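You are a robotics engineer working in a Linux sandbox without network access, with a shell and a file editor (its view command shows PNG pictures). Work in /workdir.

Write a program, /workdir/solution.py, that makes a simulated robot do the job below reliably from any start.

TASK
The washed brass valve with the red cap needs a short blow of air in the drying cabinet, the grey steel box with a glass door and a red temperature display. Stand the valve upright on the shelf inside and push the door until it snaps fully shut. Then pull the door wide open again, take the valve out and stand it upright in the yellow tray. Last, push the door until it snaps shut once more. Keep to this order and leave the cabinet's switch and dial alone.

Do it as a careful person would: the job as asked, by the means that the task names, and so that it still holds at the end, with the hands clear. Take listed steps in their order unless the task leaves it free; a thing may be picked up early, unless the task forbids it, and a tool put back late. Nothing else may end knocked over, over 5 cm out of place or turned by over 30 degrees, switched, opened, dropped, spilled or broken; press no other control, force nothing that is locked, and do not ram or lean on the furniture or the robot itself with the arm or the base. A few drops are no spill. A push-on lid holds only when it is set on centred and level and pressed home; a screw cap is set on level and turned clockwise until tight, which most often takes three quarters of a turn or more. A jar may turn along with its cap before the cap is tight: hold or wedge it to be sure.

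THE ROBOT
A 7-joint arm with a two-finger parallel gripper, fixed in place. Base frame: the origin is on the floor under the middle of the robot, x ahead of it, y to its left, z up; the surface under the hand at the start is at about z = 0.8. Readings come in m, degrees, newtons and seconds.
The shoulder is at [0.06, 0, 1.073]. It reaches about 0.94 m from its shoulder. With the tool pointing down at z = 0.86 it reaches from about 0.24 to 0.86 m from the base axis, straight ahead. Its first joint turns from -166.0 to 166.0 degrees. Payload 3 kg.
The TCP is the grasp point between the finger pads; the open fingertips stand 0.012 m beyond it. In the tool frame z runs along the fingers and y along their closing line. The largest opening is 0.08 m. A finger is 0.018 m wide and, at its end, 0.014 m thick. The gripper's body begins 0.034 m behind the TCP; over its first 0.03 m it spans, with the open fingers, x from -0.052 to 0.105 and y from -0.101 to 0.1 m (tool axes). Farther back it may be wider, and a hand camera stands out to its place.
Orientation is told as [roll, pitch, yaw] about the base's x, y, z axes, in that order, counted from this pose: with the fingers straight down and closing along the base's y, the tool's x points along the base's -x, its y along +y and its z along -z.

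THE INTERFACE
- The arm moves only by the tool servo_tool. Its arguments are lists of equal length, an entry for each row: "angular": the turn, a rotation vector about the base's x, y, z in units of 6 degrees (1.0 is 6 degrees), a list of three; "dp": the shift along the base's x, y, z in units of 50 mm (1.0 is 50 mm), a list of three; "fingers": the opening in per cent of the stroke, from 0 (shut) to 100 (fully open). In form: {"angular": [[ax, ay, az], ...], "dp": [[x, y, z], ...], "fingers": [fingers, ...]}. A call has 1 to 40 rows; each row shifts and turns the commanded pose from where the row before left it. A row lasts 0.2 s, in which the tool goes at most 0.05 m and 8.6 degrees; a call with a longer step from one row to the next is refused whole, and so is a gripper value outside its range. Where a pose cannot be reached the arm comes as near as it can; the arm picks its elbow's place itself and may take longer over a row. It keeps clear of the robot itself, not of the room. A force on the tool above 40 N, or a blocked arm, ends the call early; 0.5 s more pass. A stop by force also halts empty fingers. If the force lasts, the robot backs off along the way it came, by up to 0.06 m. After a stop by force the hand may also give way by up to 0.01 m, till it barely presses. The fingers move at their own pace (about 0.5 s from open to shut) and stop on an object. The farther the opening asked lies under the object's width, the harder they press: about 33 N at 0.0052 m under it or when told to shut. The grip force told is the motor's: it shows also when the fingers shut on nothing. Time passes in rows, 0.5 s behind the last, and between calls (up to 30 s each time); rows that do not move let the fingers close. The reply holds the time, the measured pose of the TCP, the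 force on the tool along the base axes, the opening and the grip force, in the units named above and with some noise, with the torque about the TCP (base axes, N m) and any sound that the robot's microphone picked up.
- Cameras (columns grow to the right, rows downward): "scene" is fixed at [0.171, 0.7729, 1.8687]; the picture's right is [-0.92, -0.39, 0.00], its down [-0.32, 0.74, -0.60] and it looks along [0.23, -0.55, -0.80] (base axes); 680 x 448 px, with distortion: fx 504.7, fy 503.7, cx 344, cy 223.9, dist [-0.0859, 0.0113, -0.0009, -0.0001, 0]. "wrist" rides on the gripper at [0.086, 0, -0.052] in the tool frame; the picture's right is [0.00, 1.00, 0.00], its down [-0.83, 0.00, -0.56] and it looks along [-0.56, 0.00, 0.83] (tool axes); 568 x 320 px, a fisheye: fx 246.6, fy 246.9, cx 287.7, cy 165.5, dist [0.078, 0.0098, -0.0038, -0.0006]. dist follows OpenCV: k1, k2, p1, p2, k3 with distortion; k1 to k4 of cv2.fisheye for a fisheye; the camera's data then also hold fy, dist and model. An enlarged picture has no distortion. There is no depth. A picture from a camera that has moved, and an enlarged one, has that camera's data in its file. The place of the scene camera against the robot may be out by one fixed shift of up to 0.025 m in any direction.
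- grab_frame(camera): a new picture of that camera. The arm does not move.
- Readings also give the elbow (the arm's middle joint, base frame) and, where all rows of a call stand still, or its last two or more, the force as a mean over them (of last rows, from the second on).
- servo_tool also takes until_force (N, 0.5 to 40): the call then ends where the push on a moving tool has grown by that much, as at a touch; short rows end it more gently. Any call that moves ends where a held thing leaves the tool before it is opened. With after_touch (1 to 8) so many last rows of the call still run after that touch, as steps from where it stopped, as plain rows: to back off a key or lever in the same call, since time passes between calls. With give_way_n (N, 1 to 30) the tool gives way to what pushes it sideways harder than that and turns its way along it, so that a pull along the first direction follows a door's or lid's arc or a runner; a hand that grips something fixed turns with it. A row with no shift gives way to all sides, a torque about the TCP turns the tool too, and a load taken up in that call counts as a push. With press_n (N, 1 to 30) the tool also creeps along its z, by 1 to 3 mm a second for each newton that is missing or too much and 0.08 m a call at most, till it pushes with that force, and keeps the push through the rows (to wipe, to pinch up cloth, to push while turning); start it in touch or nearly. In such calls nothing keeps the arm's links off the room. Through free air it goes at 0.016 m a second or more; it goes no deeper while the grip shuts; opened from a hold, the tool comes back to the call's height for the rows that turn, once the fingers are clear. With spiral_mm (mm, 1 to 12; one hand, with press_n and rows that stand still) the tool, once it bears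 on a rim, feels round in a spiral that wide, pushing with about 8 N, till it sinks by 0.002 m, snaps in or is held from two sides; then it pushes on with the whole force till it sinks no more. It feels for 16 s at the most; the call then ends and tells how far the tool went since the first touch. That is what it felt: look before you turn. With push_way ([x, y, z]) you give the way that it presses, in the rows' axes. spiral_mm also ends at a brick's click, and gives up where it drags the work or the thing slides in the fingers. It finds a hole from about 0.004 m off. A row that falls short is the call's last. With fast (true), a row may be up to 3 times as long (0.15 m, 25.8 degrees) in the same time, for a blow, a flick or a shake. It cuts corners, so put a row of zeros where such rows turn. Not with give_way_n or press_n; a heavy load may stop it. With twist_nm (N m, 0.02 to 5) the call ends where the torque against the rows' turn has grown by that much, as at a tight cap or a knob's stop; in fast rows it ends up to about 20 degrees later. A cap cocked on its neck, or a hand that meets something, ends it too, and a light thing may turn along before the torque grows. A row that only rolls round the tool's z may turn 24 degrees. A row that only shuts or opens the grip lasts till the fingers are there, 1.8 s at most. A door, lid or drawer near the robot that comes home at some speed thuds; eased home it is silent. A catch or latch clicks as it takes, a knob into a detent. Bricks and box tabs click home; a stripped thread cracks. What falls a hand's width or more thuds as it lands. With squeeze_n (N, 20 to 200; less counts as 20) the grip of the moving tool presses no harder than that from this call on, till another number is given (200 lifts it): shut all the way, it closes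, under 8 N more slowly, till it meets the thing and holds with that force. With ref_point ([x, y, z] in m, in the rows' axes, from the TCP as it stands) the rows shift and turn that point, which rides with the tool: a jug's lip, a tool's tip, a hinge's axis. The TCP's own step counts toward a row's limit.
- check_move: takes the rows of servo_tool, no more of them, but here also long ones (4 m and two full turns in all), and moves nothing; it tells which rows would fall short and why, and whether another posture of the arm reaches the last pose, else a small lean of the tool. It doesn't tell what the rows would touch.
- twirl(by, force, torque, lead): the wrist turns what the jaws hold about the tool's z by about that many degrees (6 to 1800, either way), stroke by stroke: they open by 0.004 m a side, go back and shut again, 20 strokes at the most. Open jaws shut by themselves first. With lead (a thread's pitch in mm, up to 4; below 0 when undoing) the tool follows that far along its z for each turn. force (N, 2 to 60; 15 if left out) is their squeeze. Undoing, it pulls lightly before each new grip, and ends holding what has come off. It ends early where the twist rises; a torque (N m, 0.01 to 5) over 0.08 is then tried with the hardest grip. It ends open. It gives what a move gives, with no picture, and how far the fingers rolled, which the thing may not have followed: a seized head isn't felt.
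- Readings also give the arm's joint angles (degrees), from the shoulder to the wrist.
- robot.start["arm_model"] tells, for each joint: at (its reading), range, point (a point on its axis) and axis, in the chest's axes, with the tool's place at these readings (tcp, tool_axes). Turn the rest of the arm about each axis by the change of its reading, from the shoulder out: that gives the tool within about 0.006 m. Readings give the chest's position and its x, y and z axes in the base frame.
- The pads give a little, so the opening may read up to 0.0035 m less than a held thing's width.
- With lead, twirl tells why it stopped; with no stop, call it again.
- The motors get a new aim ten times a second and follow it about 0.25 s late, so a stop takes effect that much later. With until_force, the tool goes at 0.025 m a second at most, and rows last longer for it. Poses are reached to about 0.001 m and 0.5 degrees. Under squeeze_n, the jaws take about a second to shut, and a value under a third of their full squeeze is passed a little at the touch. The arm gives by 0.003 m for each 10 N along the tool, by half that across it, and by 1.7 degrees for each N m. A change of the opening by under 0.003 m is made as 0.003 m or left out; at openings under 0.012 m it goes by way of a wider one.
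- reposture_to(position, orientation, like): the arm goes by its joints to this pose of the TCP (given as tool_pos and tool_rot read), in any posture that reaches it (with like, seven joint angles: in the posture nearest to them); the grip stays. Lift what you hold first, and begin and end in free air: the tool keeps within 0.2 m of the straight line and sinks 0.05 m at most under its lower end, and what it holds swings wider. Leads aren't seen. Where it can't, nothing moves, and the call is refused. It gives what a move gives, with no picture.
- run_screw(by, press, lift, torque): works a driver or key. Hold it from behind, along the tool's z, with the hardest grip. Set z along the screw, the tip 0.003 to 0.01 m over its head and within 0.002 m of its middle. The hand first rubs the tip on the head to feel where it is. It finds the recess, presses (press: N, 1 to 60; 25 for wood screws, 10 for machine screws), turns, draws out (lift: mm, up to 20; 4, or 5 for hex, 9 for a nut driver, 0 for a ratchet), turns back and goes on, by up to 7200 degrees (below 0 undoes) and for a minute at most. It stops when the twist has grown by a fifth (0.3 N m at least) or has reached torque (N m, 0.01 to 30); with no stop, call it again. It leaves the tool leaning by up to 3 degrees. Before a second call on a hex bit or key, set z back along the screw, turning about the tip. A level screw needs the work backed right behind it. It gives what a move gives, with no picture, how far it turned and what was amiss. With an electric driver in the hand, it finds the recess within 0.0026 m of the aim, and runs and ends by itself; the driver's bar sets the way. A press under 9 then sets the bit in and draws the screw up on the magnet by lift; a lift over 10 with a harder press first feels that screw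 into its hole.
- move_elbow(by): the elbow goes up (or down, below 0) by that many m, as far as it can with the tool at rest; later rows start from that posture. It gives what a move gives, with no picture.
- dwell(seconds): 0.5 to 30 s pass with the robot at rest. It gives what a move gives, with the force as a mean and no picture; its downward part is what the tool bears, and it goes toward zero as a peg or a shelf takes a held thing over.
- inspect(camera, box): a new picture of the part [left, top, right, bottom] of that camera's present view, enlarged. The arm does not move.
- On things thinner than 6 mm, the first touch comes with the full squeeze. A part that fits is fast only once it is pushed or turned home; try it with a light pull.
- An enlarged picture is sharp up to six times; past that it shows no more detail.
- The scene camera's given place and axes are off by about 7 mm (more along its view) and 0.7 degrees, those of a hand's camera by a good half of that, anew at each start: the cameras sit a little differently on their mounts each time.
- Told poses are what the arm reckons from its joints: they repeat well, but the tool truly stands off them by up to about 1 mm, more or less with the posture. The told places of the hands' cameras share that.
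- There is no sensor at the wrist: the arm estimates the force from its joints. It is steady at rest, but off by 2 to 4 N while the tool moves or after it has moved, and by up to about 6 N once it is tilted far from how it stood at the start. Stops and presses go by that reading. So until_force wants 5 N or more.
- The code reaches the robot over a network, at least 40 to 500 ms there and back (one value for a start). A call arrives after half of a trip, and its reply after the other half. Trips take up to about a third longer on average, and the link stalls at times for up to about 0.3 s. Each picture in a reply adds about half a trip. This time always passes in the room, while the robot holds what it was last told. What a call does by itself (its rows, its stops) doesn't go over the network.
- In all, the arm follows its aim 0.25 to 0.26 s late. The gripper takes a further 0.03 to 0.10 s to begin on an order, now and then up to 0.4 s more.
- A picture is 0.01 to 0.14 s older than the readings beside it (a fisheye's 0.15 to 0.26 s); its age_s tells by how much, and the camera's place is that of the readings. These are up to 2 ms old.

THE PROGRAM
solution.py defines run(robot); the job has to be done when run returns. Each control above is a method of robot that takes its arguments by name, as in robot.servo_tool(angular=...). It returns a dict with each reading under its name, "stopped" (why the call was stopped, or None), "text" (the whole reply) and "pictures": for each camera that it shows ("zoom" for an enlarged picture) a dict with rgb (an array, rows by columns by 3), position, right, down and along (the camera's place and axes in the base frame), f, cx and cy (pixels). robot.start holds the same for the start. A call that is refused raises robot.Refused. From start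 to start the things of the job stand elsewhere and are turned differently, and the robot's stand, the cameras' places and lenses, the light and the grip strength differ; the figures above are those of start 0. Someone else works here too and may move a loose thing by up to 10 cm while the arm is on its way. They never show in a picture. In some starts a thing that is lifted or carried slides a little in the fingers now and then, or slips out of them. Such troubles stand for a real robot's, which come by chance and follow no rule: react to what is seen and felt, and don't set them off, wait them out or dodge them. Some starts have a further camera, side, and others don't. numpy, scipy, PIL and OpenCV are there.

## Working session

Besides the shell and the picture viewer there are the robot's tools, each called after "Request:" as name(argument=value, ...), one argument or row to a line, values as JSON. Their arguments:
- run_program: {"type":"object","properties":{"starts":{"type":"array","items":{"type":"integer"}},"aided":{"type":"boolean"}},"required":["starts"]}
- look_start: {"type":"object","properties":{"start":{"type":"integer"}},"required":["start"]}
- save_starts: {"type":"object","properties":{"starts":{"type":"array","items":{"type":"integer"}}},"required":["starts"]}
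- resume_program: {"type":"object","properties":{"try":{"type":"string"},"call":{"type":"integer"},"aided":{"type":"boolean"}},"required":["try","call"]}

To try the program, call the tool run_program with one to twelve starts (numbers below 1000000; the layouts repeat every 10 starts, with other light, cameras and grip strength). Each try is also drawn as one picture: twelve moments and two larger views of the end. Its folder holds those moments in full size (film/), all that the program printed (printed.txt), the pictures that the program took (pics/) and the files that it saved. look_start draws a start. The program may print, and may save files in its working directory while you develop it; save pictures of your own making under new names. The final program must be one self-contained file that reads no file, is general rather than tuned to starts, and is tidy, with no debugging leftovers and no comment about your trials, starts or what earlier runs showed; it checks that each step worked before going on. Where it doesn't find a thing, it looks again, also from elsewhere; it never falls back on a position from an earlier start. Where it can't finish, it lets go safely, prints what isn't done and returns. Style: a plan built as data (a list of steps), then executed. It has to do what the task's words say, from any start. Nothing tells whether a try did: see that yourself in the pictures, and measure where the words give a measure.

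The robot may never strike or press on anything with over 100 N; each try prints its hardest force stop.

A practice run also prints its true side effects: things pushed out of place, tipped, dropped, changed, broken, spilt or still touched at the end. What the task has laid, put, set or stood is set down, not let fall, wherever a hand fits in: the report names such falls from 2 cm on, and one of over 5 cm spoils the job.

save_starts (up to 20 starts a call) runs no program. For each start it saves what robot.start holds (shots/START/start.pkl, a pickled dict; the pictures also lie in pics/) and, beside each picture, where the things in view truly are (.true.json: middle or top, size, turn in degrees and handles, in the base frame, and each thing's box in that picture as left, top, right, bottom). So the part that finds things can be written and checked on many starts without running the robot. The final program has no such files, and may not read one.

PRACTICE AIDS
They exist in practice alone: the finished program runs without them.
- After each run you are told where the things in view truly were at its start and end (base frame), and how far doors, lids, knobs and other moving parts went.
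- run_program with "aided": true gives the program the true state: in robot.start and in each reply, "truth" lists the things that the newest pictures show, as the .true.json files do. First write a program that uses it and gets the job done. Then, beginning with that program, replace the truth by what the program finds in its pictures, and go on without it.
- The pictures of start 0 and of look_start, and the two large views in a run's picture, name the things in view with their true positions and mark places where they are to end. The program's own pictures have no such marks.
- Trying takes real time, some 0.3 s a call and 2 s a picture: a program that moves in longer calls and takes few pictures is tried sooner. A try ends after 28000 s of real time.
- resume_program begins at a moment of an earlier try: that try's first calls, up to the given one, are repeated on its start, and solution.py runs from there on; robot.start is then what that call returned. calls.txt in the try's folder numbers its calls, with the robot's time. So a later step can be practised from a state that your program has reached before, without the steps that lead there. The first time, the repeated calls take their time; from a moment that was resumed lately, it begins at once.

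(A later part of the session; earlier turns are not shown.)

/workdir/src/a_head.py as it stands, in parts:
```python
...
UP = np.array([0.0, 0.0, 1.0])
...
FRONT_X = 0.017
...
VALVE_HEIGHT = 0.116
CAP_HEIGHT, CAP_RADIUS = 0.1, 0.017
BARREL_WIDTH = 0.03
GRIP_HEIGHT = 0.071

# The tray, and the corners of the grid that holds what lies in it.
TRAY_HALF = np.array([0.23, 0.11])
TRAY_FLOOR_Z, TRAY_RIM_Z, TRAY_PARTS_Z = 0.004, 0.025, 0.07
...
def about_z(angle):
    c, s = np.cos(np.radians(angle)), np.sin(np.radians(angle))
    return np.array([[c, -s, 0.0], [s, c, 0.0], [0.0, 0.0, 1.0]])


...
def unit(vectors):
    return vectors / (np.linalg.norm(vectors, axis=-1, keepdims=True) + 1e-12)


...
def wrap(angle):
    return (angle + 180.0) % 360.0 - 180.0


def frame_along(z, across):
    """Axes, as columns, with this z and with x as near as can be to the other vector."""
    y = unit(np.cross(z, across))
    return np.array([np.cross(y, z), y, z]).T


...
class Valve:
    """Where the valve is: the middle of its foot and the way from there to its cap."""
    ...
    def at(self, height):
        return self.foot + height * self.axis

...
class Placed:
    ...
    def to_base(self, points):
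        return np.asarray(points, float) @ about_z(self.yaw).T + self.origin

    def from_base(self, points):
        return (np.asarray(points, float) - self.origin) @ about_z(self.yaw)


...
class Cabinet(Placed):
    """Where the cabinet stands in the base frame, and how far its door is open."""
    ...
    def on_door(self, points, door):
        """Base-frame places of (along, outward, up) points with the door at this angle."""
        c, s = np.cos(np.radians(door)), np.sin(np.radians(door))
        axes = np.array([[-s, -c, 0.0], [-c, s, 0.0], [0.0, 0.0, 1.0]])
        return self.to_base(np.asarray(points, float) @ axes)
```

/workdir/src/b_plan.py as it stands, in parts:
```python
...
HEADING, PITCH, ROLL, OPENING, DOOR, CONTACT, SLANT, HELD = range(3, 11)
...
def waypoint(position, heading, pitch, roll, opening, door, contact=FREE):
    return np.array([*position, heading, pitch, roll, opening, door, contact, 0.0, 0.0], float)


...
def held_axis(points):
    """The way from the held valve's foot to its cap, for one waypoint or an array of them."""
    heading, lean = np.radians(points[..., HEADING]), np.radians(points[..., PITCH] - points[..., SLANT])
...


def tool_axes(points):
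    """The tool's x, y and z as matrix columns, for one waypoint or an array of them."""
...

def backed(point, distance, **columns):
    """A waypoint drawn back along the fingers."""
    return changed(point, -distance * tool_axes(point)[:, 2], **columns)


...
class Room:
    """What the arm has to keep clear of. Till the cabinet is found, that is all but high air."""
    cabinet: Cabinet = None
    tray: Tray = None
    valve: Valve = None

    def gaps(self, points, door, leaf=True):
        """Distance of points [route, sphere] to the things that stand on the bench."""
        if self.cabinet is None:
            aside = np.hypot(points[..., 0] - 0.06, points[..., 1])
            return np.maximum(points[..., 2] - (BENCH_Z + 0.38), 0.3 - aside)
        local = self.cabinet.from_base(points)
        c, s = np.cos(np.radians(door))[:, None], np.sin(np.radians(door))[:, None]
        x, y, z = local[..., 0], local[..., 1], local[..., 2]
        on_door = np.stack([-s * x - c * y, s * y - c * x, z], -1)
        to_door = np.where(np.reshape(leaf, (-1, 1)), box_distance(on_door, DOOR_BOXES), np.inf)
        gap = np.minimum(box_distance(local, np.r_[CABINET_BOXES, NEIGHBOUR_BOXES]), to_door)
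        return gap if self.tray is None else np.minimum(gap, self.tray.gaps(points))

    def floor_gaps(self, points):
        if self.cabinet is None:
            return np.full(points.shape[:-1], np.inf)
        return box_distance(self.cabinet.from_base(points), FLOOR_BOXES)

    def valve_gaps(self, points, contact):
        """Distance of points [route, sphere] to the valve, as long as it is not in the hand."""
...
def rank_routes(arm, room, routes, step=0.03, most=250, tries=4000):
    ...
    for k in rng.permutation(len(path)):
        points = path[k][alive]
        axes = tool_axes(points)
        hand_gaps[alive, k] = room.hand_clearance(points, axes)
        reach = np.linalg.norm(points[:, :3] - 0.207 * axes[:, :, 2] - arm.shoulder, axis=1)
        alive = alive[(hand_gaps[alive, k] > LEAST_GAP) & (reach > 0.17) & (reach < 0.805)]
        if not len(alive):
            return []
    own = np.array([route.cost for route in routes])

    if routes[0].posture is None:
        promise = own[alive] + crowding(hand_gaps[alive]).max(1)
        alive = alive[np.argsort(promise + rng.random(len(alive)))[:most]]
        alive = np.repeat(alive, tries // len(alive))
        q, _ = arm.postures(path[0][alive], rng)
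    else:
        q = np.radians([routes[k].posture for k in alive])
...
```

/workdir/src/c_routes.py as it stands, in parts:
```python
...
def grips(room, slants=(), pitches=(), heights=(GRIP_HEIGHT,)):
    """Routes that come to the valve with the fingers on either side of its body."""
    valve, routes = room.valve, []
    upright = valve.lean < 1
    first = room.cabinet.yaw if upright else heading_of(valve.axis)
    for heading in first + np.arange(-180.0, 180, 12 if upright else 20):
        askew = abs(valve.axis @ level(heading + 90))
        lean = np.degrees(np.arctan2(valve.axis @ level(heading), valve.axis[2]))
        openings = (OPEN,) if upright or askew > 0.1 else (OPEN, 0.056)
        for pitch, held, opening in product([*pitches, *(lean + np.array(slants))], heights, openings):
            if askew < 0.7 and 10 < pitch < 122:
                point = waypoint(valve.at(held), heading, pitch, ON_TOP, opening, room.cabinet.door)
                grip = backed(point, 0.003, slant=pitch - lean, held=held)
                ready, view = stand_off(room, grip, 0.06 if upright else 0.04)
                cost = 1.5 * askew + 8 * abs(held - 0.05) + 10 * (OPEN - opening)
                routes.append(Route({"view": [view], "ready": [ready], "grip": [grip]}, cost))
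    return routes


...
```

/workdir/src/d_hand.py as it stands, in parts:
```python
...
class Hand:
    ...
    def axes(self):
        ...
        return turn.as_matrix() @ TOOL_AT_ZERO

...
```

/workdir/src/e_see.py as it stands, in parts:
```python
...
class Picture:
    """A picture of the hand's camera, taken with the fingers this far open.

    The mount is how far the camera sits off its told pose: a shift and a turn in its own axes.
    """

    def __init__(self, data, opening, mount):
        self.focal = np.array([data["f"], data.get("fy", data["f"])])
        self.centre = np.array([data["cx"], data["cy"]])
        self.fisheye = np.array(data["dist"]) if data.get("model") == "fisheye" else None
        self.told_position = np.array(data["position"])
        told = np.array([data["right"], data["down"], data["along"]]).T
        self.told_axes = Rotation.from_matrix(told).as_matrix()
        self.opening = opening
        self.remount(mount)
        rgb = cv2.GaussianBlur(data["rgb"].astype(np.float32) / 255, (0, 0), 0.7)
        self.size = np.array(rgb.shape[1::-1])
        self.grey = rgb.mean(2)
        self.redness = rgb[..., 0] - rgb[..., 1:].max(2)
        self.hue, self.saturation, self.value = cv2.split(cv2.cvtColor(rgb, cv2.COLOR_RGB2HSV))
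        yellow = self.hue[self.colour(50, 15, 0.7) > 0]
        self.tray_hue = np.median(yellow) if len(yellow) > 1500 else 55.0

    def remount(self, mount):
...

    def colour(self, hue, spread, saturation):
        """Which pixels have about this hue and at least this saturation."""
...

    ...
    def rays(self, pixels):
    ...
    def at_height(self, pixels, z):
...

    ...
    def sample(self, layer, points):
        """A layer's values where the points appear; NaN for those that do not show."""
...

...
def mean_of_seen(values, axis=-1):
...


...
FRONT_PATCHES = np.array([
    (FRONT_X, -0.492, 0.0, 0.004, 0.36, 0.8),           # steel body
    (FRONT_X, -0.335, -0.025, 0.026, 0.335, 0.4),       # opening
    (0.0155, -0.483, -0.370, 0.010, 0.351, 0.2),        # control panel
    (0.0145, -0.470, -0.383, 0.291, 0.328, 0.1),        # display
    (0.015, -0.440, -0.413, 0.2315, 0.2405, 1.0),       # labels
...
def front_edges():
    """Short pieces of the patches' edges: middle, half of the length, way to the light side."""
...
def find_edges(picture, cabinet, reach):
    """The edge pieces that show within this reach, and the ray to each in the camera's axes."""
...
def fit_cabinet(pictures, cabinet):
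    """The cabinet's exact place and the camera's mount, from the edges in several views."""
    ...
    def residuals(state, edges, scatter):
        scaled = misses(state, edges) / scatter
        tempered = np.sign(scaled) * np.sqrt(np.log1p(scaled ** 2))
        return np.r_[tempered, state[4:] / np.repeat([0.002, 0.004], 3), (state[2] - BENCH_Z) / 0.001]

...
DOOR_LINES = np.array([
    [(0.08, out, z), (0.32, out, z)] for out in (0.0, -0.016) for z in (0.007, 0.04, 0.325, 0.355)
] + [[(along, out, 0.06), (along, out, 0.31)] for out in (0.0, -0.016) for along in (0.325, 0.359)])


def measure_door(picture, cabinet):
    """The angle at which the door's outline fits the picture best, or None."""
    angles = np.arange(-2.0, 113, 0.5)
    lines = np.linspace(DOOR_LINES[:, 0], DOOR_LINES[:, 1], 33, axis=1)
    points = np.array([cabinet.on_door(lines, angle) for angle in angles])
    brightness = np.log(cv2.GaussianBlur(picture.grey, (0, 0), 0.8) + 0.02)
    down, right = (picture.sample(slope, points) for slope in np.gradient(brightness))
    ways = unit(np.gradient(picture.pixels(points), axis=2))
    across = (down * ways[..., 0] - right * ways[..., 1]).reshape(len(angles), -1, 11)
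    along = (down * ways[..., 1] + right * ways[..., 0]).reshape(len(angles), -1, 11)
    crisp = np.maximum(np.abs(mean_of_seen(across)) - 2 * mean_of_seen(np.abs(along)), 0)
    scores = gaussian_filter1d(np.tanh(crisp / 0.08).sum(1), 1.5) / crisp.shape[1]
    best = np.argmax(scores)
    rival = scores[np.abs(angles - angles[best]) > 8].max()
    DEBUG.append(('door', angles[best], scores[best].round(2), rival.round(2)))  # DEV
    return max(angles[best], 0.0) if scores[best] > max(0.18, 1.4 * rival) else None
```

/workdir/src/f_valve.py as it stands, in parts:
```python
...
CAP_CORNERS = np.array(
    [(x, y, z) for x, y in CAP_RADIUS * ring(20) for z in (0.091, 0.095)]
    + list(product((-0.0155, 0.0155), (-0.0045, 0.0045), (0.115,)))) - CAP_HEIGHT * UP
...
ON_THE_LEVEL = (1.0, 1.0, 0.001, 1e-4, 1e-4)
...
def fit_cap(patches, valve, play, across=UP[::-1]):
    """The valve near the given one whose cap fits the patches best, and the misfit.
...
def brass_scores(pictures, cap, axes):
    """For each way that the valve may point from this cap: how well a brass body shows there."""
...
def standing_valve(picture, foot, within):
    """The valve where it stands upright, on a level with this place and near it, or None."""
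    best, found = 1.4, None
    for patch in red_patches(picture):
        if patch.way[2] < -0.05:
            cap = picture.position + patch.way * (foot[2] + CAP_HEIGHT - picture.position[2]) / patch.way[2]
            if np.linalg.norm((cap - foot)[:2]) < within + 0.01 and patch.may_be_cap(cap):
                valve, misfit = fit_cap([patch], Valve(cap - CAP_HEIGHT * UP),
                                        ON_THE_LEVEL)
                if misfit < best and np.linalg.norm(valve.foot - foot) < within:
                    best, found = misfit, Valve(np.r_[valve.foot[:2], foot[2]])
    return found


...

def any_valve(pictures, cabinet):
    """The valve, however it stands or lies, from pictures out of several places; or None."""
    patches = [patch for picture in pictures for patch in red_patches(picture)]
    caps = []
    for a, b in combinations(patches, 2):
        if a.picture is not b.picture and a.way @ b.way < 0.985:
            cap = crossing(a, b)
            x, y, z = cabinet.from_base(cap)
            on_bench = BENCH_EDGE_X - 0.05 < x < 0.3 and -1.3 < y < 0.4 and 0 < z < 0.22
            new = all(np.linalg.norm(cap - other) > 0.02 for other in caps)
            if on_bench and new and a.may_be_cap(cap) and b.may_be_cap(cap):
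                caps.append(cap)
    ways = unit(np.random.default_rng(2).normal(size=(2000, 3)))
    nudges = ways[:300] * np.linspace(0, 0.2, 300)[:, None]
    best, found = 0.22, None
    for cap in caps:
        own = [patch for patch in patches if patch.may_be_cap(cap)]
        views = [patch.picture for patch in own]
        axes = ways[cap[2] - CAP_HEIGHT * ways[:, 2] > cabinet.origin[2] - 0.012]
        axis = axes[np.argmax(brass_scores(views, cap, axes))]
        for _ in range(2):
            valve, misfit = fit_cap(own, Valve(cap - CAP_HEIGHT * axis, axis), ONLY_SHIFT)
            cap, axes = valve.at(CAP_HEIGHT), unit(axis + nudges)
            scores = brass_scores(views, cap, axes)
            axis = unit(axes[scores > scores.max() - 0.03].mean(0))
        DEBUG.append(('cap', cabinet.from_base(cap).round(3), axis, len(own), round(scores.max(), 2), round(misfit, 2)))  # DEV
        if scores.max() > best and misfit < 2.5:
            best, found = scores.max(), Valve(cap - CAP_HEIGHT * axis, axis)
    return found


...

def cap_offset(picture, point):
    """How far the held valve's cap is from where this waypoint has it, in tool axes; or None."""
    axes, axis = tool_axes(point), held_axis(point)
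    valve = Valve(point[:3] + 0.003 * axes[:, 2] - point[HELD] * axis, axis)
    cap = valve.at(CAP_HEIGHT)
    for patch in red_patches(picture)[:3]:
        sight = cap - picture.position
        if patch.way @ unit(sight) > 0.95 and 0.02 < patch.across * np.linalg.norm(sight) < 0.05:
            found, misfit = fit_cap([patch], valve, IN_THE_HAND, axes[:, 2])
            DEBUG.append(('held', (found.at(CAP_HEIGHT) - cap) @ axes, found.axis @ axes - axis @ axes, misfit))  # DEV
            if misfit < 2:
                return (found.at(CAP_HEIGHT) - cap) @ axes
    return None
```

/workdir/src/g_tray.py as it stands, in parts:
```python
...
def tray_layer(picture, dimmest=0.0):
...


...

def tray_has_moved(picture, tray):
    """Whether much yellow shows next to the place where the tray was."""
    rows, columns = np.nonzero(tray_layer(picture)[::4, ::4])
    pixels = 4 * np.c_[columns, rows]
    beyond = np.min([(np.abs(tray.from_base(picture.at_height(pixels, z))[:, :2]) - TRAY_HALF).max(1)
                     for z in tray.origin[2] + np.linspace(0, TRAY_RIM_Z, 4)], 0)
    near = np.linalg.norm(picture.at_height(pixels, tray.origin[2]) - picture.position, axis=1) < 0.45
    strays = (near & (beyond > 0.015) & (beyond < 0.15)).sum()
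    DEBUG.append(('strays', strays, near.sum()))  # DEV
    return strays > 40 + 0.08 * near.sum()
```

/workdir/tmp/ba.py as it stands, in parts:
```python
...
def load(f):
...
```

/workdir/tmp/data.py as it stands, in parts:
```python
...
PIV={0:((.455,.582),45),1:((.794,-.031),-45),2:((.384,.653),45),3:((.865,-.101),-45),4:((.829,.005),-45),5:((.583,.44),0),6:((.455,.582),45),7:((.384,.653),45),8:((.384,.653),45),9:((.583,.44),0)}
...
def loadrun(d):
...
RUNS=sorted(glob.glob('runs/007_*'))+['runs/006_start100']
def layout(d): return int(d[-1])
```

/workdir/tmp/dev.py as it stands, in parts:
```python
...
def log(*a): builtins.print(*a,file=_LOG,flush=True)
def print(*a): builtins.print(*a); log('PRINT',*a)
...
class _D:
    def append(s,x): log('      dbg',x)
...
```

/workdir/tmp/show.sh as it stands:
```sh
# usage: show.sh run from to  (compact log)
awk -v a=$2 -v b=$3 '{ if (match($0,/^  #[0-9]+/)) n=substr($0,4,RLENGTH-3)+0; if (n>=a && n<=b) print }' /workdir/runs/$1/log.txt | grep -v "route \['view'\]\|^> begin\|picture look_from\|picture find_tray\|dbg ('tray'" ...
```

```bash
cd /workdir && sh tmp/show.sh 009_start101 68 84 130; cat > tmp/cal.py <<'E'
import sys,time,pickle; sys.path.insert(0,'tmp')
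from data import *
DEBUG=[]
for f in('a_head','e_see'): exec(open(f'src/{f}.py').read())
np.set_printoptions(precision=1,suppress=True,linewidth=170)
runs=RUNS+sorted(glob.glob('runs/00[89]_*'))
D=[]
for d in runs:
    o,yaw=PIV[layout(d)]; T=Cabinet(np.array([*o,.8]),yaw); P=loadrun(d)
    z=[k for k,p in enumerate(P) if 'zoom' in p['tag'] or 'close_up' in p['tag']][:3]
    G=[Picture(P[k]['pic'],P[k]['width'],np.zeros(6)) for k in [k-1 for k in z]+z]
    c,m=fit_cabinet(G,T)
    print(d[5:],T.from_base(c.origin)*1000,'%.2f'%wrap(c.yaw-yaw),m*1000,flush=True)
    D.append((T,G,m,[find_edges(g,c,0.003) for g in G]))
# edge ids
mid,half,nor=front_edges(); ids={}; n=0
for pi,(x,y0,y1,z0,z1,_) in enumerate(FRONT_PATCHES[1:]):
    corners=np.array([(x,y0,z0),(x,y1,z0),(x,y1,z1),(x,y0,z1),(x,y0,z0)])
    for e,(a,b) in enumerate(zip(corners,corners[1:])):
        for _ in range(int(np.ceil(np.linalg.norm(b-a)/0.03))): ids[tuple(mid[n].round(6))]=(pi,e); n+=1
NP=len(FRONT_PATCHES)-1
E=[[np.array([ids[tuple(m.round(6))] for m in e[0]]).reshape(-1,2) for e in Ed] for _,_,_,Ed in D]
def res(s,raw=False):
    off=s[:NP*5].reshape(NP,5); M=s[NP*5:].reshape(-1,8); out=[]
    for (T,G,_,Ed),I,m in zip(D,E,M):
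        C=Cabinet(T.origin+[*m[6:],0],T.yaw)
        for g,(mi,w,r),i in zip(G,Ed,I):
            g.remount(m[:6]); p=mi.copy(); p[:,0]+=off[i[:,0],4]; v=off[i[:,0],i[:,1]]; p[:,2]+=v*(i[:,1]%2==0); p[:,1]+=v*(i[:,1]%2==1)
            pl=np.cross(C.to_base(p)-g.position,w@about_z(C.yaw).T); out.append((unit(pl)*(r@g.axes.T)).sum(1))
    r=np.concatenate(out)
    if raw: return r
    r=r/0.0015
    return np.r_[np.sign(r)*np.sqrt(np.log1p(r**2)),off.ravel()/0.003,(M/np.r_[[0.003]*3,[0.005]*3,0.0003,0.0003]).ravel()]
s=np.r_[np.zeros(NP*5),np.concatenate([np.r_[m,0,0] for _,_,m,_ in D])]
f=least_squares(res,s,x_scale=0.003,max_nfev=25); print('median miss',np.median(np.abs(res(f.x,True)))*1000)
off=f.x[:NP*5].reshape(NP,5); print('z0 y1 z1 y0 x'); print(off*1000); print(f.x[NP*5:].reshape(-1,8)*1000)
print(np.bincount([p*4+e for I in E for i in I for p,e in i]).reshape(-1,4))
np.save('tmp/off.npy',off)
E
time python tmp/cal.py
```

```text
  #68 t 113.4 [0.5458,-0.2308,1.2015] [0.0,0.0,13.5] F[-0.6,-0.1,1.1] w 0.0 25.7 [-17,-5,-8,105,-1,80,-38] V [0.736,-0.224,0.931] 
> find_door
  #69 t 115.8 [0.4824,-0.1723,1.2428] [10.8,-10.1,13.6] F[-2.5,-1.1,0.9] w 0.0 25.8 [-58,-21,24,114,23,87,-52] V [0.736,-0.224,0.9
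  #70 t 117.4 [0.2286,-0.244,1.306] [-0.1,-7.4,-16.8] F[-0.9,-0.2,0.5] w 0.0 25.7 [-86,-49,14,125,17,99,-56] V [0.736,-0.224,0.931
  #71 t 119.0 [0.2292,-0.2447,1.3065] [0.0,-7.0,-16.9] F[-1.2,0.2,0.4] w 0.08 0.1 [-86,-49,14,125,17,99,-56] V [0.736,-0.224,0.931
      dbg ('door',-0.5,0.35,0.19)
> open_door
> pull_handle
  #73 t 122.0 [0.289,-0.2879,1.2483] [-44.3,35.1,-22.3] F[1.2,-1.2,-3.0] w 0.08 0.1 [-82,-40,42,130,-29,87,-38] V [0.736,-0.224,0.
  #74 t 123.8 [0.4846,-0.224,1.2005] [-103.7,56.3,-22.1] F[-1.8,-1.9,-1.7] w 0.08 0.1 [-83,-33,72,136,-72,74,-24] V [0.736,-0.224,
  #75 t 125.2 [0.5013,-0.1579,0.9954] [0.9,85.4,111.2] F[-2.3,0.0,0.5] w 0.08 0.1 [-88,-26,89,151,-93,54,-24] V [0.736,-0.224,0.93
  #76 t 126.6 [0.5013,-0.1583,0.995] [2.0,85.2,112.4] F[-2.6,-0.7,0.0] w 0.045 0.1 [-88,-26,89,152,-93,54,-24] V [0.736,-0.224,0.9
   route ['view','grip','pull','release','off'] score 0.86 gap 0.025 jr 22 [-87. -27.  88. 152. -93.  53. -24.]
  #77 t 128.9 [0.5314,-0.2422,0.9866] [-1.4,84.8,109.0] F[-2.0,-0.7,-0.2] w 0.045 0.2 [-113,-30,101,143,-106,47,-18] V [0.736,-0.2
  #78 t 130.3 [0.5279,-0.2459,0.9862] [0.5,84.8,110.3] F[-9.7,-7.8,0.1] w 0.012 33.2 [-114,-30,101,143,-106,47,-18] V [0.736,-0.22
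  #79 t 132.2 [0.52,-0.2354,0.986] [0.9,84.7,108.9] F[-16.7,-4.6,-0.4] w 0.012 33.0 [-110,-29,99,145,-102,48,-20] V [0.736,-0.224,
  #80 t 134.0 [0.5137,-0.2271,0.9861] [1.8,84.7,107.9] F[-10.5,-8.7,-0.7] w 0.012 33.5 [-108,-29,99,146,-98,50,-22] V [0.736,-0.22
  #81 t 138.7 [0.4635,-0.1195,0.9861] [2.9,84.8,88.9] F[-20.8,-5.9,-1.7] w 0.0118 32.5 [-94,-26,105,145,-60,73,-36] V [0.736,-0.22
PRINT pull the door wide open: the hand did not get through (it fell short)
> let_go
  #82 t 140.5 [0.4638,-0.1186,0.9863] [3.1,84.8,89.0] F[-1.0,-0.3,-0.7] w 0.0378 0.1 [-94,-26,105,144,-60,73,-36] V [0.736,-0.224,
  #83 t 143.2 [0.4736,-0.0652,0.9922] [-1.1,84.5,85.4] F[-0.9,-1.5,-1.3] w 0.0378 0.0 [-91,-27,108,141,-53,77,-38] V [0.736,-0.224
  #84 t 146.9 [0.4671,-0.0686,1.0704] [-1.0,84.5,85.5] F[-0.2,-1.4,-0.7] w 0.0378 0.0 [-62,-14,80,141,-61,89,-43] V [0.736,-0.224,
> find_door
007_start101 [ 4.8  2.8 -1.9] -0.47 [ 1.  -1.4  0.8  3.  -2.7 -2.6]
007_start102 [ 3.   2.1 -1.7] -0.18 [  5.5   1.4   0.5   4.6  -5.4 -10.1]
007_start103 [ 3.6  0.2 -1.4] -0.46 [ 2.4  3.2  3.7 -2.7  0.6  1. ]
007_start104 [ 3.7  0.9 -0.4] -0.43 [ 3.1  0.3  2.9 -0.2 -0.2  3.8]
007_start105 [ 1.4  1.5 -1.9] -0.12 [-0.7  1.2  0.5  3.5  4.5 -4.8]
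007_start106 [ 2.  -0.8  0.3] -0.57 [ 0.1  1.7  3.   7.1 -1.7  0.4]
007_start107 [ 2.7 -0.6 -1.1] -0.22 [0.4 0.9 5.7 7.5 0.7 0. ]
007_start108 [ 7.7 -0.  -3.1] -0.49 [ 1.5  1.  -0.5 -0.2 -4.2 -5.6]
007_start109 [ 3.7 -0.  -2. ] -0.39 [ 3.1  8.4  3.9  0.  -7.2  9.4]
007_start110 [ 4.7  0.3 -0.9] -0.66 [ 1.2  5.7  5.8 -2.2 -4.5 10.3]
006_start100 [ 2.2  2.2 -0.6] 0.03 [ 3.   1.4  2.3  1.5 -0.6 -6.9]
008_start104 [ 3.2  1.5 -1.6] -0.25 [3.  0.9 5.2 0.4 0.4 3.1]
009_start101 [ 6.4  3.2 -2.5] -0.57 [-0.  -1.3  1.1  2.8 -1.6 -4. ]
009_start103 [ 1.8  0.  -1. ] -0.21 [ 0.7  2.   2.6 -4.2  3.1 -3. ]
009_start105 [ 2.8  0.8 -1.5] -0.41 [-0.7  1.8  0.9  4.7  3.  -4. ]
009_start109 [ 3.   0.  -1.9] -0.23 [ 3.   7.7  3.5 -0.8 -6.4  6.5]
009_start110 [ 2.5  0.2 -1.1] -0.17 [-0.9  3.9  7.1 -4.7 -0.6  5.6]
median miss 0.8159520137571707
z0 y1 z1 y0 x
[[-0.7  1.8  0.3  0.4  1.5]
 [ 0.3  1.1  0.7  0.1  0.7]
 [ 2.2 -2.3 -0.3 -0.8 -1.6]
 [-1.1  0.9  0.4  0.2 -0.1]
 [-1.2  0.5  0.2 -0.3 -0. ]
 [-0.3 -0.1  1.  -0.4 -0.8]
 [-0.9  0.3  0.2 -0.4 -0.2]
 [-1.1  0.9  0.5  0.2 -0.2]
 [-1.2  0.1  0.2 -0.2 -0.4]
 [ 1.6  2.1  3.  -1.  -2.2]]
[[-0.2 -3.7 -3.8 -0.9 -1.4 -2.9  0.8  0.9]
 [ 6.5  1.  -3.2  3.9 -7.6 -7.8 -0.4  0.8]
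 [ 2.7  2.3  0.  -4.3  0.6  0.4 -0.5  0.2]
 [ 3.4  0.2  1.9 -0.6 -0.7  4.4  0.4  0.2]
 [-0.8  2.2 -3.9  5.3  4.6 -3.5 -0.7  0.3]
 [-0.7  3.3  2.1  9.5  0.6 -1.  -0.5 -1.5]
 [ 0.7  1.2  3.7  7.8  0.2  1.6  0.9 -0.5]
 [ 1.8 -0.3 -6.4 -2.4 -5.3 -6.2  2.3  0.4]
 [ 3.7  8.  -0.4 -0.7 -8.1  9.5 -0.3 -0.8]
 [ 1.1  3.9  3.6 -5.3 -4.1  8.8 -0.4 -0.5]
 [ 4.   1.4  1.2  1.2 -2.5 -2.7  0.1  1.8]
 [ 3.6  0.6  1.7 -0.  -0.9  4.6  0.5  0.1]
 [-0.8 -3.8 -4.4 -1.8 -1.  -3.9  1.2  0.7]
 [ 1.5  2.8  0.6 -3.1  2.1 -0.9 -0.5 -0. ]
 [-1.   1.3 -2.6  4.   3.6 -4.7 -1.   0.1]
 [ 3.6  8.5 -0.3  0.2 -7.7  7.8  0.2 -0.8]
 [-0.2  3.9  4.3 -5.  -1.6  7.   0.6 -0.1]]
[[100  36 566 580]
 [105 708 306 892]
 [255 204 203 125]
 [102 102 102  74]
 [ 98 100  69  82]
 [102 102 102 102]
 [174  76 192 102]
 [ 93 102 101 102]
 [ 96 102  96 102]
 [145  58 136  83]]
real	0m52.300s
user	0m57.172s
sys	0m0.599s
```

```bash
cd /workdir && cp -r src tmp/src_v1 && python - <<'E'
import numpy as np,re
exec(open('src/a_head.py').read()); exec(open('src/e_see.py').read())
off=np.load('tmp/off.npy'); P=FRONT_PATCHES.copy()
P[1:,:5]+=off[:,[4,3,1,0,2]]
for p in P: print('    (%s),'%', '.join('%g'%(round(v*2000)/2000) for v in p[:5]),p[5])
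E
```

```text
    (0.017, -0.492, 0, 0.004, 0.36), 0.8
    (0.0185, -0.3345, -0.023, 0.0255, 0.3355), 0.4
    (0.016, -0.483, -0.369, 0.0105, 0.3515), 0.2
    (0.013, -0.471, -0.3855, 0.293, 0.3275), 0.1
    (0.015, -0.44, -0.412, 0.2305, 0.241), 1.0
    (0.015, -0.4695, -0.4415, 0.2175, 0.2275), 1.0
    (0.014, -0.4695, -0.442, 0.192, 0.2025), 1.0
    (0.015, -0.4545, -0.3975, 0.167, 0.18), 1.0
    (0.015, -0.44, -0.412, 0.1205, 0.131), 1.0
    (0.0145, -0.4735, -0.4465, 0.0945, 0.105), 1.0
    (0.013, -0.455, -0.396, 0.0595, 0.073), 1.0
```

```bash
cd /workdir && python - <<'E'
import re
def sub(f,a,b,n=1):
    s=open(f).read(); assert s.count(a)>=1,(f,a); assert n!=1 or s.count(a)==1,(f,a,s.count(a)); open(f,'w').write(s.replace(a,b))
f='src/e_see.py'
s=open(f).read()
a=s.index("    (FRONT_X, -0.335, -0.025, 0.026, 0.335, 0.4)"); b=s.index("])\nSWITCH")
s=s[:a]+'''    (0.0185, -0.3345, -0.023, 0.0255, 0.3355, 0.4),     # opening
    (0.016, -0.483, -0.369, 0.0105, 0.3515, 0.2),       # control panel
    (0.013, -0.471, -0.3855, 0.293, 0.3275, 0.1),       # display
    (0.015, -0.44, -0.412, 0.2305, 0.241, 1.0),         # labels
    (0.015, -0.4695, -0.4415, 0.2175, 0.2275, 1.0),
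    (0.014, -0.4695, -0.442, 0.192, 0.2025, 1.0),
    (0.015, -0.4545, -0.3975, 0.167, 0.18, 1.0),
    (0.015, -0.44, -0.412, 0.1205, 0.131, 1.0),
    (0.0145, -0.4735, -0.4465, 0.0945, 0.105, 1.0),
    (0.013, -0.455, -0.396, 0.0595, 0.073, 1.0),
'''+s[b:]
open(f,'w').write(s)
sub(f,'np.repeat([0.002, 0.004], 3)','np.repeat([0.003, 0.005], 3)')
E
cat > tmp/cal2.py <<'E'
import sys,time,pickle; sys.path.insert(0,'tmp')
from data import *
DEBUG=[]
for f in('a_head','e_see'): exec(open(f'src/{f}.py').read().replace('/ 0.001]','/ %s]'%sys.argv[1]))
np.set_printoptions(precision=1,suppress=True,linewidth=170)
runs=RUNS+sorted(glob.glob('runs/00[89]_*')); E=[]
for d in runs:
    o,yaw=PIV[layout(d)]; T=Cabinet(np.array([*o,.8]),yaw); P=loadrun(d)
    z=[k for k,p in enumerate(P) if 'zoom' in p['tag'] or 'close_up' in p['tag']][:3]
    G=[Picture(P[k]['pic'],P[k]['width'],np.zeros(6)) for k in [k-1 for k in z]+z]
    c,m=fit_cabinet(G,T)
    E.append(np.r_[T.from_base(c.origin)*1000,wrap(c.yaw-yaw),(T.from_base(c.on_door([.338,.039,.19],0))-T.from_base(T.on_door([.338,.039,.19],0)))[:2]*1000])
E=np.array(E); print(sys.argv[1],'mean',E.mean(0),'sd',E.std(0),'max',np.abs(E).max(0))
E
python tmp/cal2.py 0.001 & python tmp/cal2.py 0.0004; wait; grep -h -o '"name": "relief valve", "centre": \[[^]]*\]' shots/*/pics/*scene*.true.json | awk '{print $NF}' | sort | uniq -c
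```

```text
0.001 mean [-0.5  0.1  0.   0.1 -0.1  0.1] sd [1.5 1.2 0.7 0.2 1.2 1.2] max [2.9 2.7 1.4 0.5 2.7 2.8]
0.0004 mean [-0.6  0.1  0.   0.1 -0.1  0.1] sd [1.3 1.1 0.3 0.2 1.  1.1] max [2.6 2.3 0.5 0.5 2.4 2.4]
     20 0.845]
```

```bash
cd /workdir && cat > tmp/ed.py <<'E'
def sub(f,a,b,n=1):
    f='/workdir/src/'+f; s=open(f).read(); assert s.count(a)>=1,(f,a); assert n!=1 or s.count(a)==1,(f,a,s.count(a)); open(f,'w').write(s.replace(a,b))
def between(f,a,b,new):
    f='/workdir/src/'+f; s=open(f).read(); i=s.index(a); j=s.index(b,i) if b else len(s); open(f,'w').write(s[:i]+new+s[j:])
E
python - <<'E'
exec(open('tmp/ed.py').read())
# ---- pictures: one tray hue for the run
sub('e_see.py','''    The mount is how far the camera sits off its told pose: a shift and a turn in its own axes.
    """

    def __init__(self, data, opening, mount):''','''    The mount is how far the camera sits off its told pose: a shift and a turn in its own axes.
    The tray's hue tells the camera's colour cast; till it is known, the picture's yellow serves.
    """

    def __init__(self, data, opening, mount, tray_hue=None):''')
sub('e_see.py','''        self.tray_hue = np.median(yellow) if len(yellow) > 1500 else 55.0''','''        self.tray_hue = tray_hue or (np.median(yellow) if len(yellow) > 1500 else 55.0)''')
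# ---- door from several pictures
between('e_see.py','def measure_door(',None,'''DOOR_ANGLES = np.arange(-2.0, 113, 0.5)


def door_scores(picture, cabinet):
    """How well the door's outline fits the picture at each of the angles."""
    lines = np.linspace(DOOR_LINES[:, 0], DOOR_LINES[:, 1], 33, axis=1)
    points = np.array([cabinet.on_door(lines, angle) for angle in DOOR_ANGLES])
    brightness = np.log(cv2.GaussianBlur(picture.grey, (0, 0), 0.8) + 0.02)
    down, right = (picture.sample(slope, points) for slope in np.gradient(brightness))
    ways = unit(np.gradient(picture.pixels(points), axis=2))
    across = (down * ways[..., 0] - right * ways[..., 1]).reshape(len(points), -1, 11)
    along = (down * ways[..., 1] + right * ways[..., 0]).reshape(len(points), -1, 11)
    crisp = np.maximum(np.abs(mean_of_seen(across)) - 2 * mean_of_seen(np.abs(along)), 0)
    return gaussian_filter1d(np.tanh(crisp / 0.08).sum(1), 1.5) / crisp.shape[1]


def measure_door(pictures, cabinet):
    """The door's angle, from as many of these pictures as it takes to be sure; or None."""
    seen = []
    for picture in pictures:
        seen.append(door_scores(picture, cabinet))
        scores = np.mean(seen, 0)
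        angle = DOOR_ANGLES[np.argmax(scores)]
        rival = scores[np.abs(DOOR_ANGLES - angle) > 8].max()
        DEBUG.append(('door', angle, scores.max().round(2), rival.round(2)))  # DEV
        if scores.max() > max(0.18, rival * (1 + 0.4 / len(seen) ** 2)):
            return max(angle, 0.0)
    return None


''')
sub('e_see.py','''for along in (0.325, 0.359)])


DOOR_ANGLES''','''for along in (0.325, 0.359)])
DOOR_ANGLES''')
# ---- tray moved
between('g_tray.py','def tray_has_moved(',None,'''def tray_has_moved(picture, tray, valve):
    """Whether much yellow, other than the valve's, shows next to the place where the tray was."""
    rows, columns = np.nonzero(tray_layer(picture)[::4, ::4])
    pixels = 4 * np.c_[columns, rows]
    body = valve.at(np.linspace(0, VALVE_HEIGHT, 6)[:, None]) - picture.position
    pixels = pixels[np.linalg.norm(np.cross(picture.rays(pixels)[:, None], body), axis=-1).min(1) > 0.04]
    beyond = np.min([(np.abs(tray.from_base(picture.at_height(pixels, z))[:, :2]) - TRAY_HALF).max(1)
                     for z in tray.origin[2] + np.linspace(0, TRAY_RIM_Z, 4)], 0)
    near = np.linalg.norm(picture.at_height(pixels, tray.origin[2]) - picture.position, axis=1) < 0.45
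    strays = (near & (beyond > 0.015) & (beyond < 0.15)).sum()
    DEBUG.append(('strays', strays, near.sum()))  # DEV
    return strays > 40 + 0.08 * near.sum()


''')
# ---- valve
sub('f_valve.py','''def cap_offset(picture, point):
    """How far the held valve's cap is from where this waypoint has it, in tool axes; or None."""
    axes, axis = tool_axes(point), held_axis(point)
    valve = Valve(point[:3] + 0.003 * axes[:, 2] - point[HELD] * axis, axis)
    cap = valve.at(CAP_HEIGHT)
''','''def cap_is_gone(picture, valve):
    """Whether the place of this valve's cap is in view, with next to no red in it."""
    points = valve.at(CAP_HEIGHT) + 0.6 * CAP_CORNERS @ frame_along(valve.axis, UP[::-1] + 0.1 * UP).T
    red = picture.sample(picture.colour(0, 20, 0.33), points)
    DEBUG.append(('red', np.isfinite(red).mean().round(2), mean_of_seen(red).round(2)))  # DEV
    return np.isfinite(red).mean() > 0.5 and mean_of_seen(red) < 0.25


def cap_offset(picture, point):
    """How far the held valve's cap is from where this waypoint has it, in tool axes; or None."""
    axes, valve = tool_axes(point), held_valve(point)
    cap = valve.at(CAP_HEIGHT)
''')
sub('f_valve.py',"found.axis @ axes - axis @ axes","found.axis @ axes - valve.axis @ axes")
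sub('b_plan.py','''def backed(point''','''def held_valve(point):
    """The valve as the hand holds it at this waypoint."""
    axis = held_axis(point)
    return Valve(point[:3] + GRIP_DEPTH * tool_axes(point)[:, 2] - point[HELD] * axis, axis)


def backed(point''')
sub('a_head.py','GRIP_HEIGHT = 0.071\n','GRIP_HEIGHT, GRIP_DEPTH = 0.071, 0.003    # the valve\'s axis stands this far beyond the TCP\n')
sub('c_routes.py','backed(point, 0.003, slant','backed(point, GRIP_DEPTH, slant')
# plausibility of the axis
sub('f_valve.py','''def any_valve(pictures, cabinet):
    """The valve, however it stands or lies, from pictures out of several places; or None."""
''','''def rest_scores(room, cap, axes):
    """For each way that the valve may point from this cap: whether its foot is borne there."""
    body = cap - np.linspace(0.045, 0.088, 4)[:, None] * axes[:, None]
    floor = room.floor_gaps(body).min(1) - 0.014
    things = room.gaps(body, np.array([room.cabinet.door])).min(1) - 0.014
    return 0.08 * np.exp(-(np.minimum(np.abs(floor), np.abs(things) + 0.005) / 0.008) ** 2)


def any_valve(pictures, room):
    """The valve, however it stands or lies, from pictures out of several places; or None."""
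    cabinet = room.cabinet
''')
sub('f_valve.py',"axis = axes[np.argmax(brass_scores(views, cap, axes))]","axis = axes[np.argmax(brass_scores(views, cap, axes) + rest_scores(room, cap, axes))]")
sub('f_valve.py',"scores = brass_scores(views, cap, axes)\n","scores = brass_scores(views, cap, axes) + rest_scores(room, cap, axes)\n")
sub('f_valve.py',"best, found = 0.22, None","best, found = 0.3, None")
sub('f_valve.py',"""fit_cap([patch], Valve(cap - CAP_HEIGHT * UP),
                                        ON_THE_LEVEL)""","fit_cap([patch], Valve(cap - CAP_HEIGHT * UP), ON_THE_LEVEL)")
# ---- misgivings
sub('b_plan.py','''    valve: Valve = None

    def gaps''','''    valve: Valve = None
    mishaps: list = field(default_factory=list)     # waypoints where something went wrong

    def misgivings(self, corners):
        """A cost for routes [corner, route] that come near the waypoints of mishaps."""
        cost = np.zeros(corners.shape[1])
        for mishap in self.mishaps:
            change = corners - mishap
            apart = ((change[..., :3] ** 2).sum(-1) / 0.025 ** 2
                     + (wrap(change[..., HEADING:OPENING]) ** 2).sum(-1) / 25 ** 2)
            cost += np.exp(-apart.min(0))
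        return cost

    def gaps''')
sub('b_plan.py',"own = np.array([route.cost for route in routes])","own = np.array([route.cost for route in routes]) + room.misgivings(corners)")
E
cat tmp/v4.py; cat tmp/v5.py
```

```text
import sys,time,pickle; sys.path.insert(0,'tmp')
from data import *; from mont import mont
DEBUG=[]
for f in('a_head','e_see','f_valve','g_tray'): exec(open(f'src/{f}.py').read())
np.set_printoptions(precision=1,suppress=True,linewidth=170)
F=pickle.load(open('tmp/fits.pkl','rb')); ims=[]; lab=[]
for d in RUNS:
    P=loadrun(d); c=Cabinet(*F[d][:2],100); m=F[d][2]
    G=[Picture(p['pic'],p['width'],m) for p in P]; tags=[p['tag'] for p in P]
    tr=[thing(p,'stripped parts tray','top') for p in P if thing(p,'stripped parts tray','top')][0]
    def err(t): return t and (Placed(np.array(tr['top']),tr['yaw']).from_base(t.origin)[:2]*1000,round(float(wrap(2*(t.yaw-tr['yaw']))/2),1),round(float(DEBUG[-1]),2))
    t=time.time(); T=fit_tray([G[k] for k in(0,1,3,5)],Placed(c.to_base([-0.12,-0.45,0]),c.yaw+90),0.6,90); print(d[-3:],err(T),'%.1fs'%(time.time()-t),end=' ')
    if 'tray' in tags:
        k=tags.index('tray'); t=time.time(); T=fit_tray(G[k:k+2],T,0.15,45); print(err(T),end=' '); T=map_tray([G[3],G[k-1],G[k],G[k+1]],T); print('%.1fs'%(time.time()-t),end=' ')
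        for j in range(k,len(P)):
            if tags[j] in('near','over'): print(tags[j],err(fit_tray(G[j:j+1],T,0.15,30)),end=' ')
        H=((T.distances==0).sum(2)*18).astype(np.uint8); im=cv2.resize(cv2.applyColorMap(H,cv2.COLORMAP_JET),None,fx=4,fy=4,interpolation=0)
        px=lambda p:tuple(int(v) for v in (((T.from_base(p)-TRAY_GRID[0])/CELL+.5)*4)[1::-1])
        for q in P[k]['truth']:
            if q['name'].split()[0] in('used','valve','shaft'):
                box=[np.array(q['centre'])+about_z(q['yaw'])@(np.array(q['size'])*[a,b,0]/2) for a,b in((1,1),(1,-1),(-1,-1),(-1,1))]
                cv2.polylines(im,[np.array([px(b) for b in box])],True,(255,255,255),1)
        for s,cost in tray_spots(T): cv2.circle(im,px(s),3,(0,255,0) if cost<.3 else (0,0,255),-1)
        ims.append(im); lab.append(d[-3:])
    print()
cv2.imwrite('tmp/m.png',mont(ims,8,labels=lab))
import sys,time,pickle; sys.path.insert(0,'tmp')
from data import *
DEBUG=[]
for f in('a_head','b_plan','d_hand','e_see','f_valve'): exec(open(f'src/{f}.py').read())
np.set_printoptions(precision=1,suppress=True,linewidth=170)
F=pickle.load(open('tmp/fits.pkl','rb'))
for d in RUNS:
    P=loadrun(d); m=F[d][2]; out=[]
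    for p in P:
        if p['tag'] in('held','clear','near','over') and p['width']>0.02:
            g=Picture(p['pic'],p['width'],m); A=Rotation.from_euler('xyz',p['tool_rot'],degrees=True).as_matrix()@TOOL_AT_ZERO; tcp=np.array(p['tool_pos'])
            fw=unit(A[:,2]*[1,1,0]); v0=Valve(tcp+0.003*A[:,2]-GRIP_HEIGHT*UP)
            pa=[q for q in red_patches(g)]
            pa=max(pa,key=lambda q:q.across)
            v,mis=fit_cap([pa],v0,(0.02,0.02,0.05,0.01,0.6),fw)
            t=thing(p,'relief valve'); cp=thing(p,'setting cap')
            if not t or not cp: continue
            ta=unit(np.array(cp['centre'])-t['centre']); tf=np.array(t['centre'])-0.045*ta
            Fr=frame_along(UP,fw)
            out.append('%s tilt %.1f/%.1f foot err %s mis %.2f'%(p['tag'],np.degrees(np.arcsin(v.axis@fw)),np.degrees(np.arcsin(ta@fw)),(v.foot-tf)@Fr*1000,mis))
    print(d[-3:],'\n    '.join(out))
```

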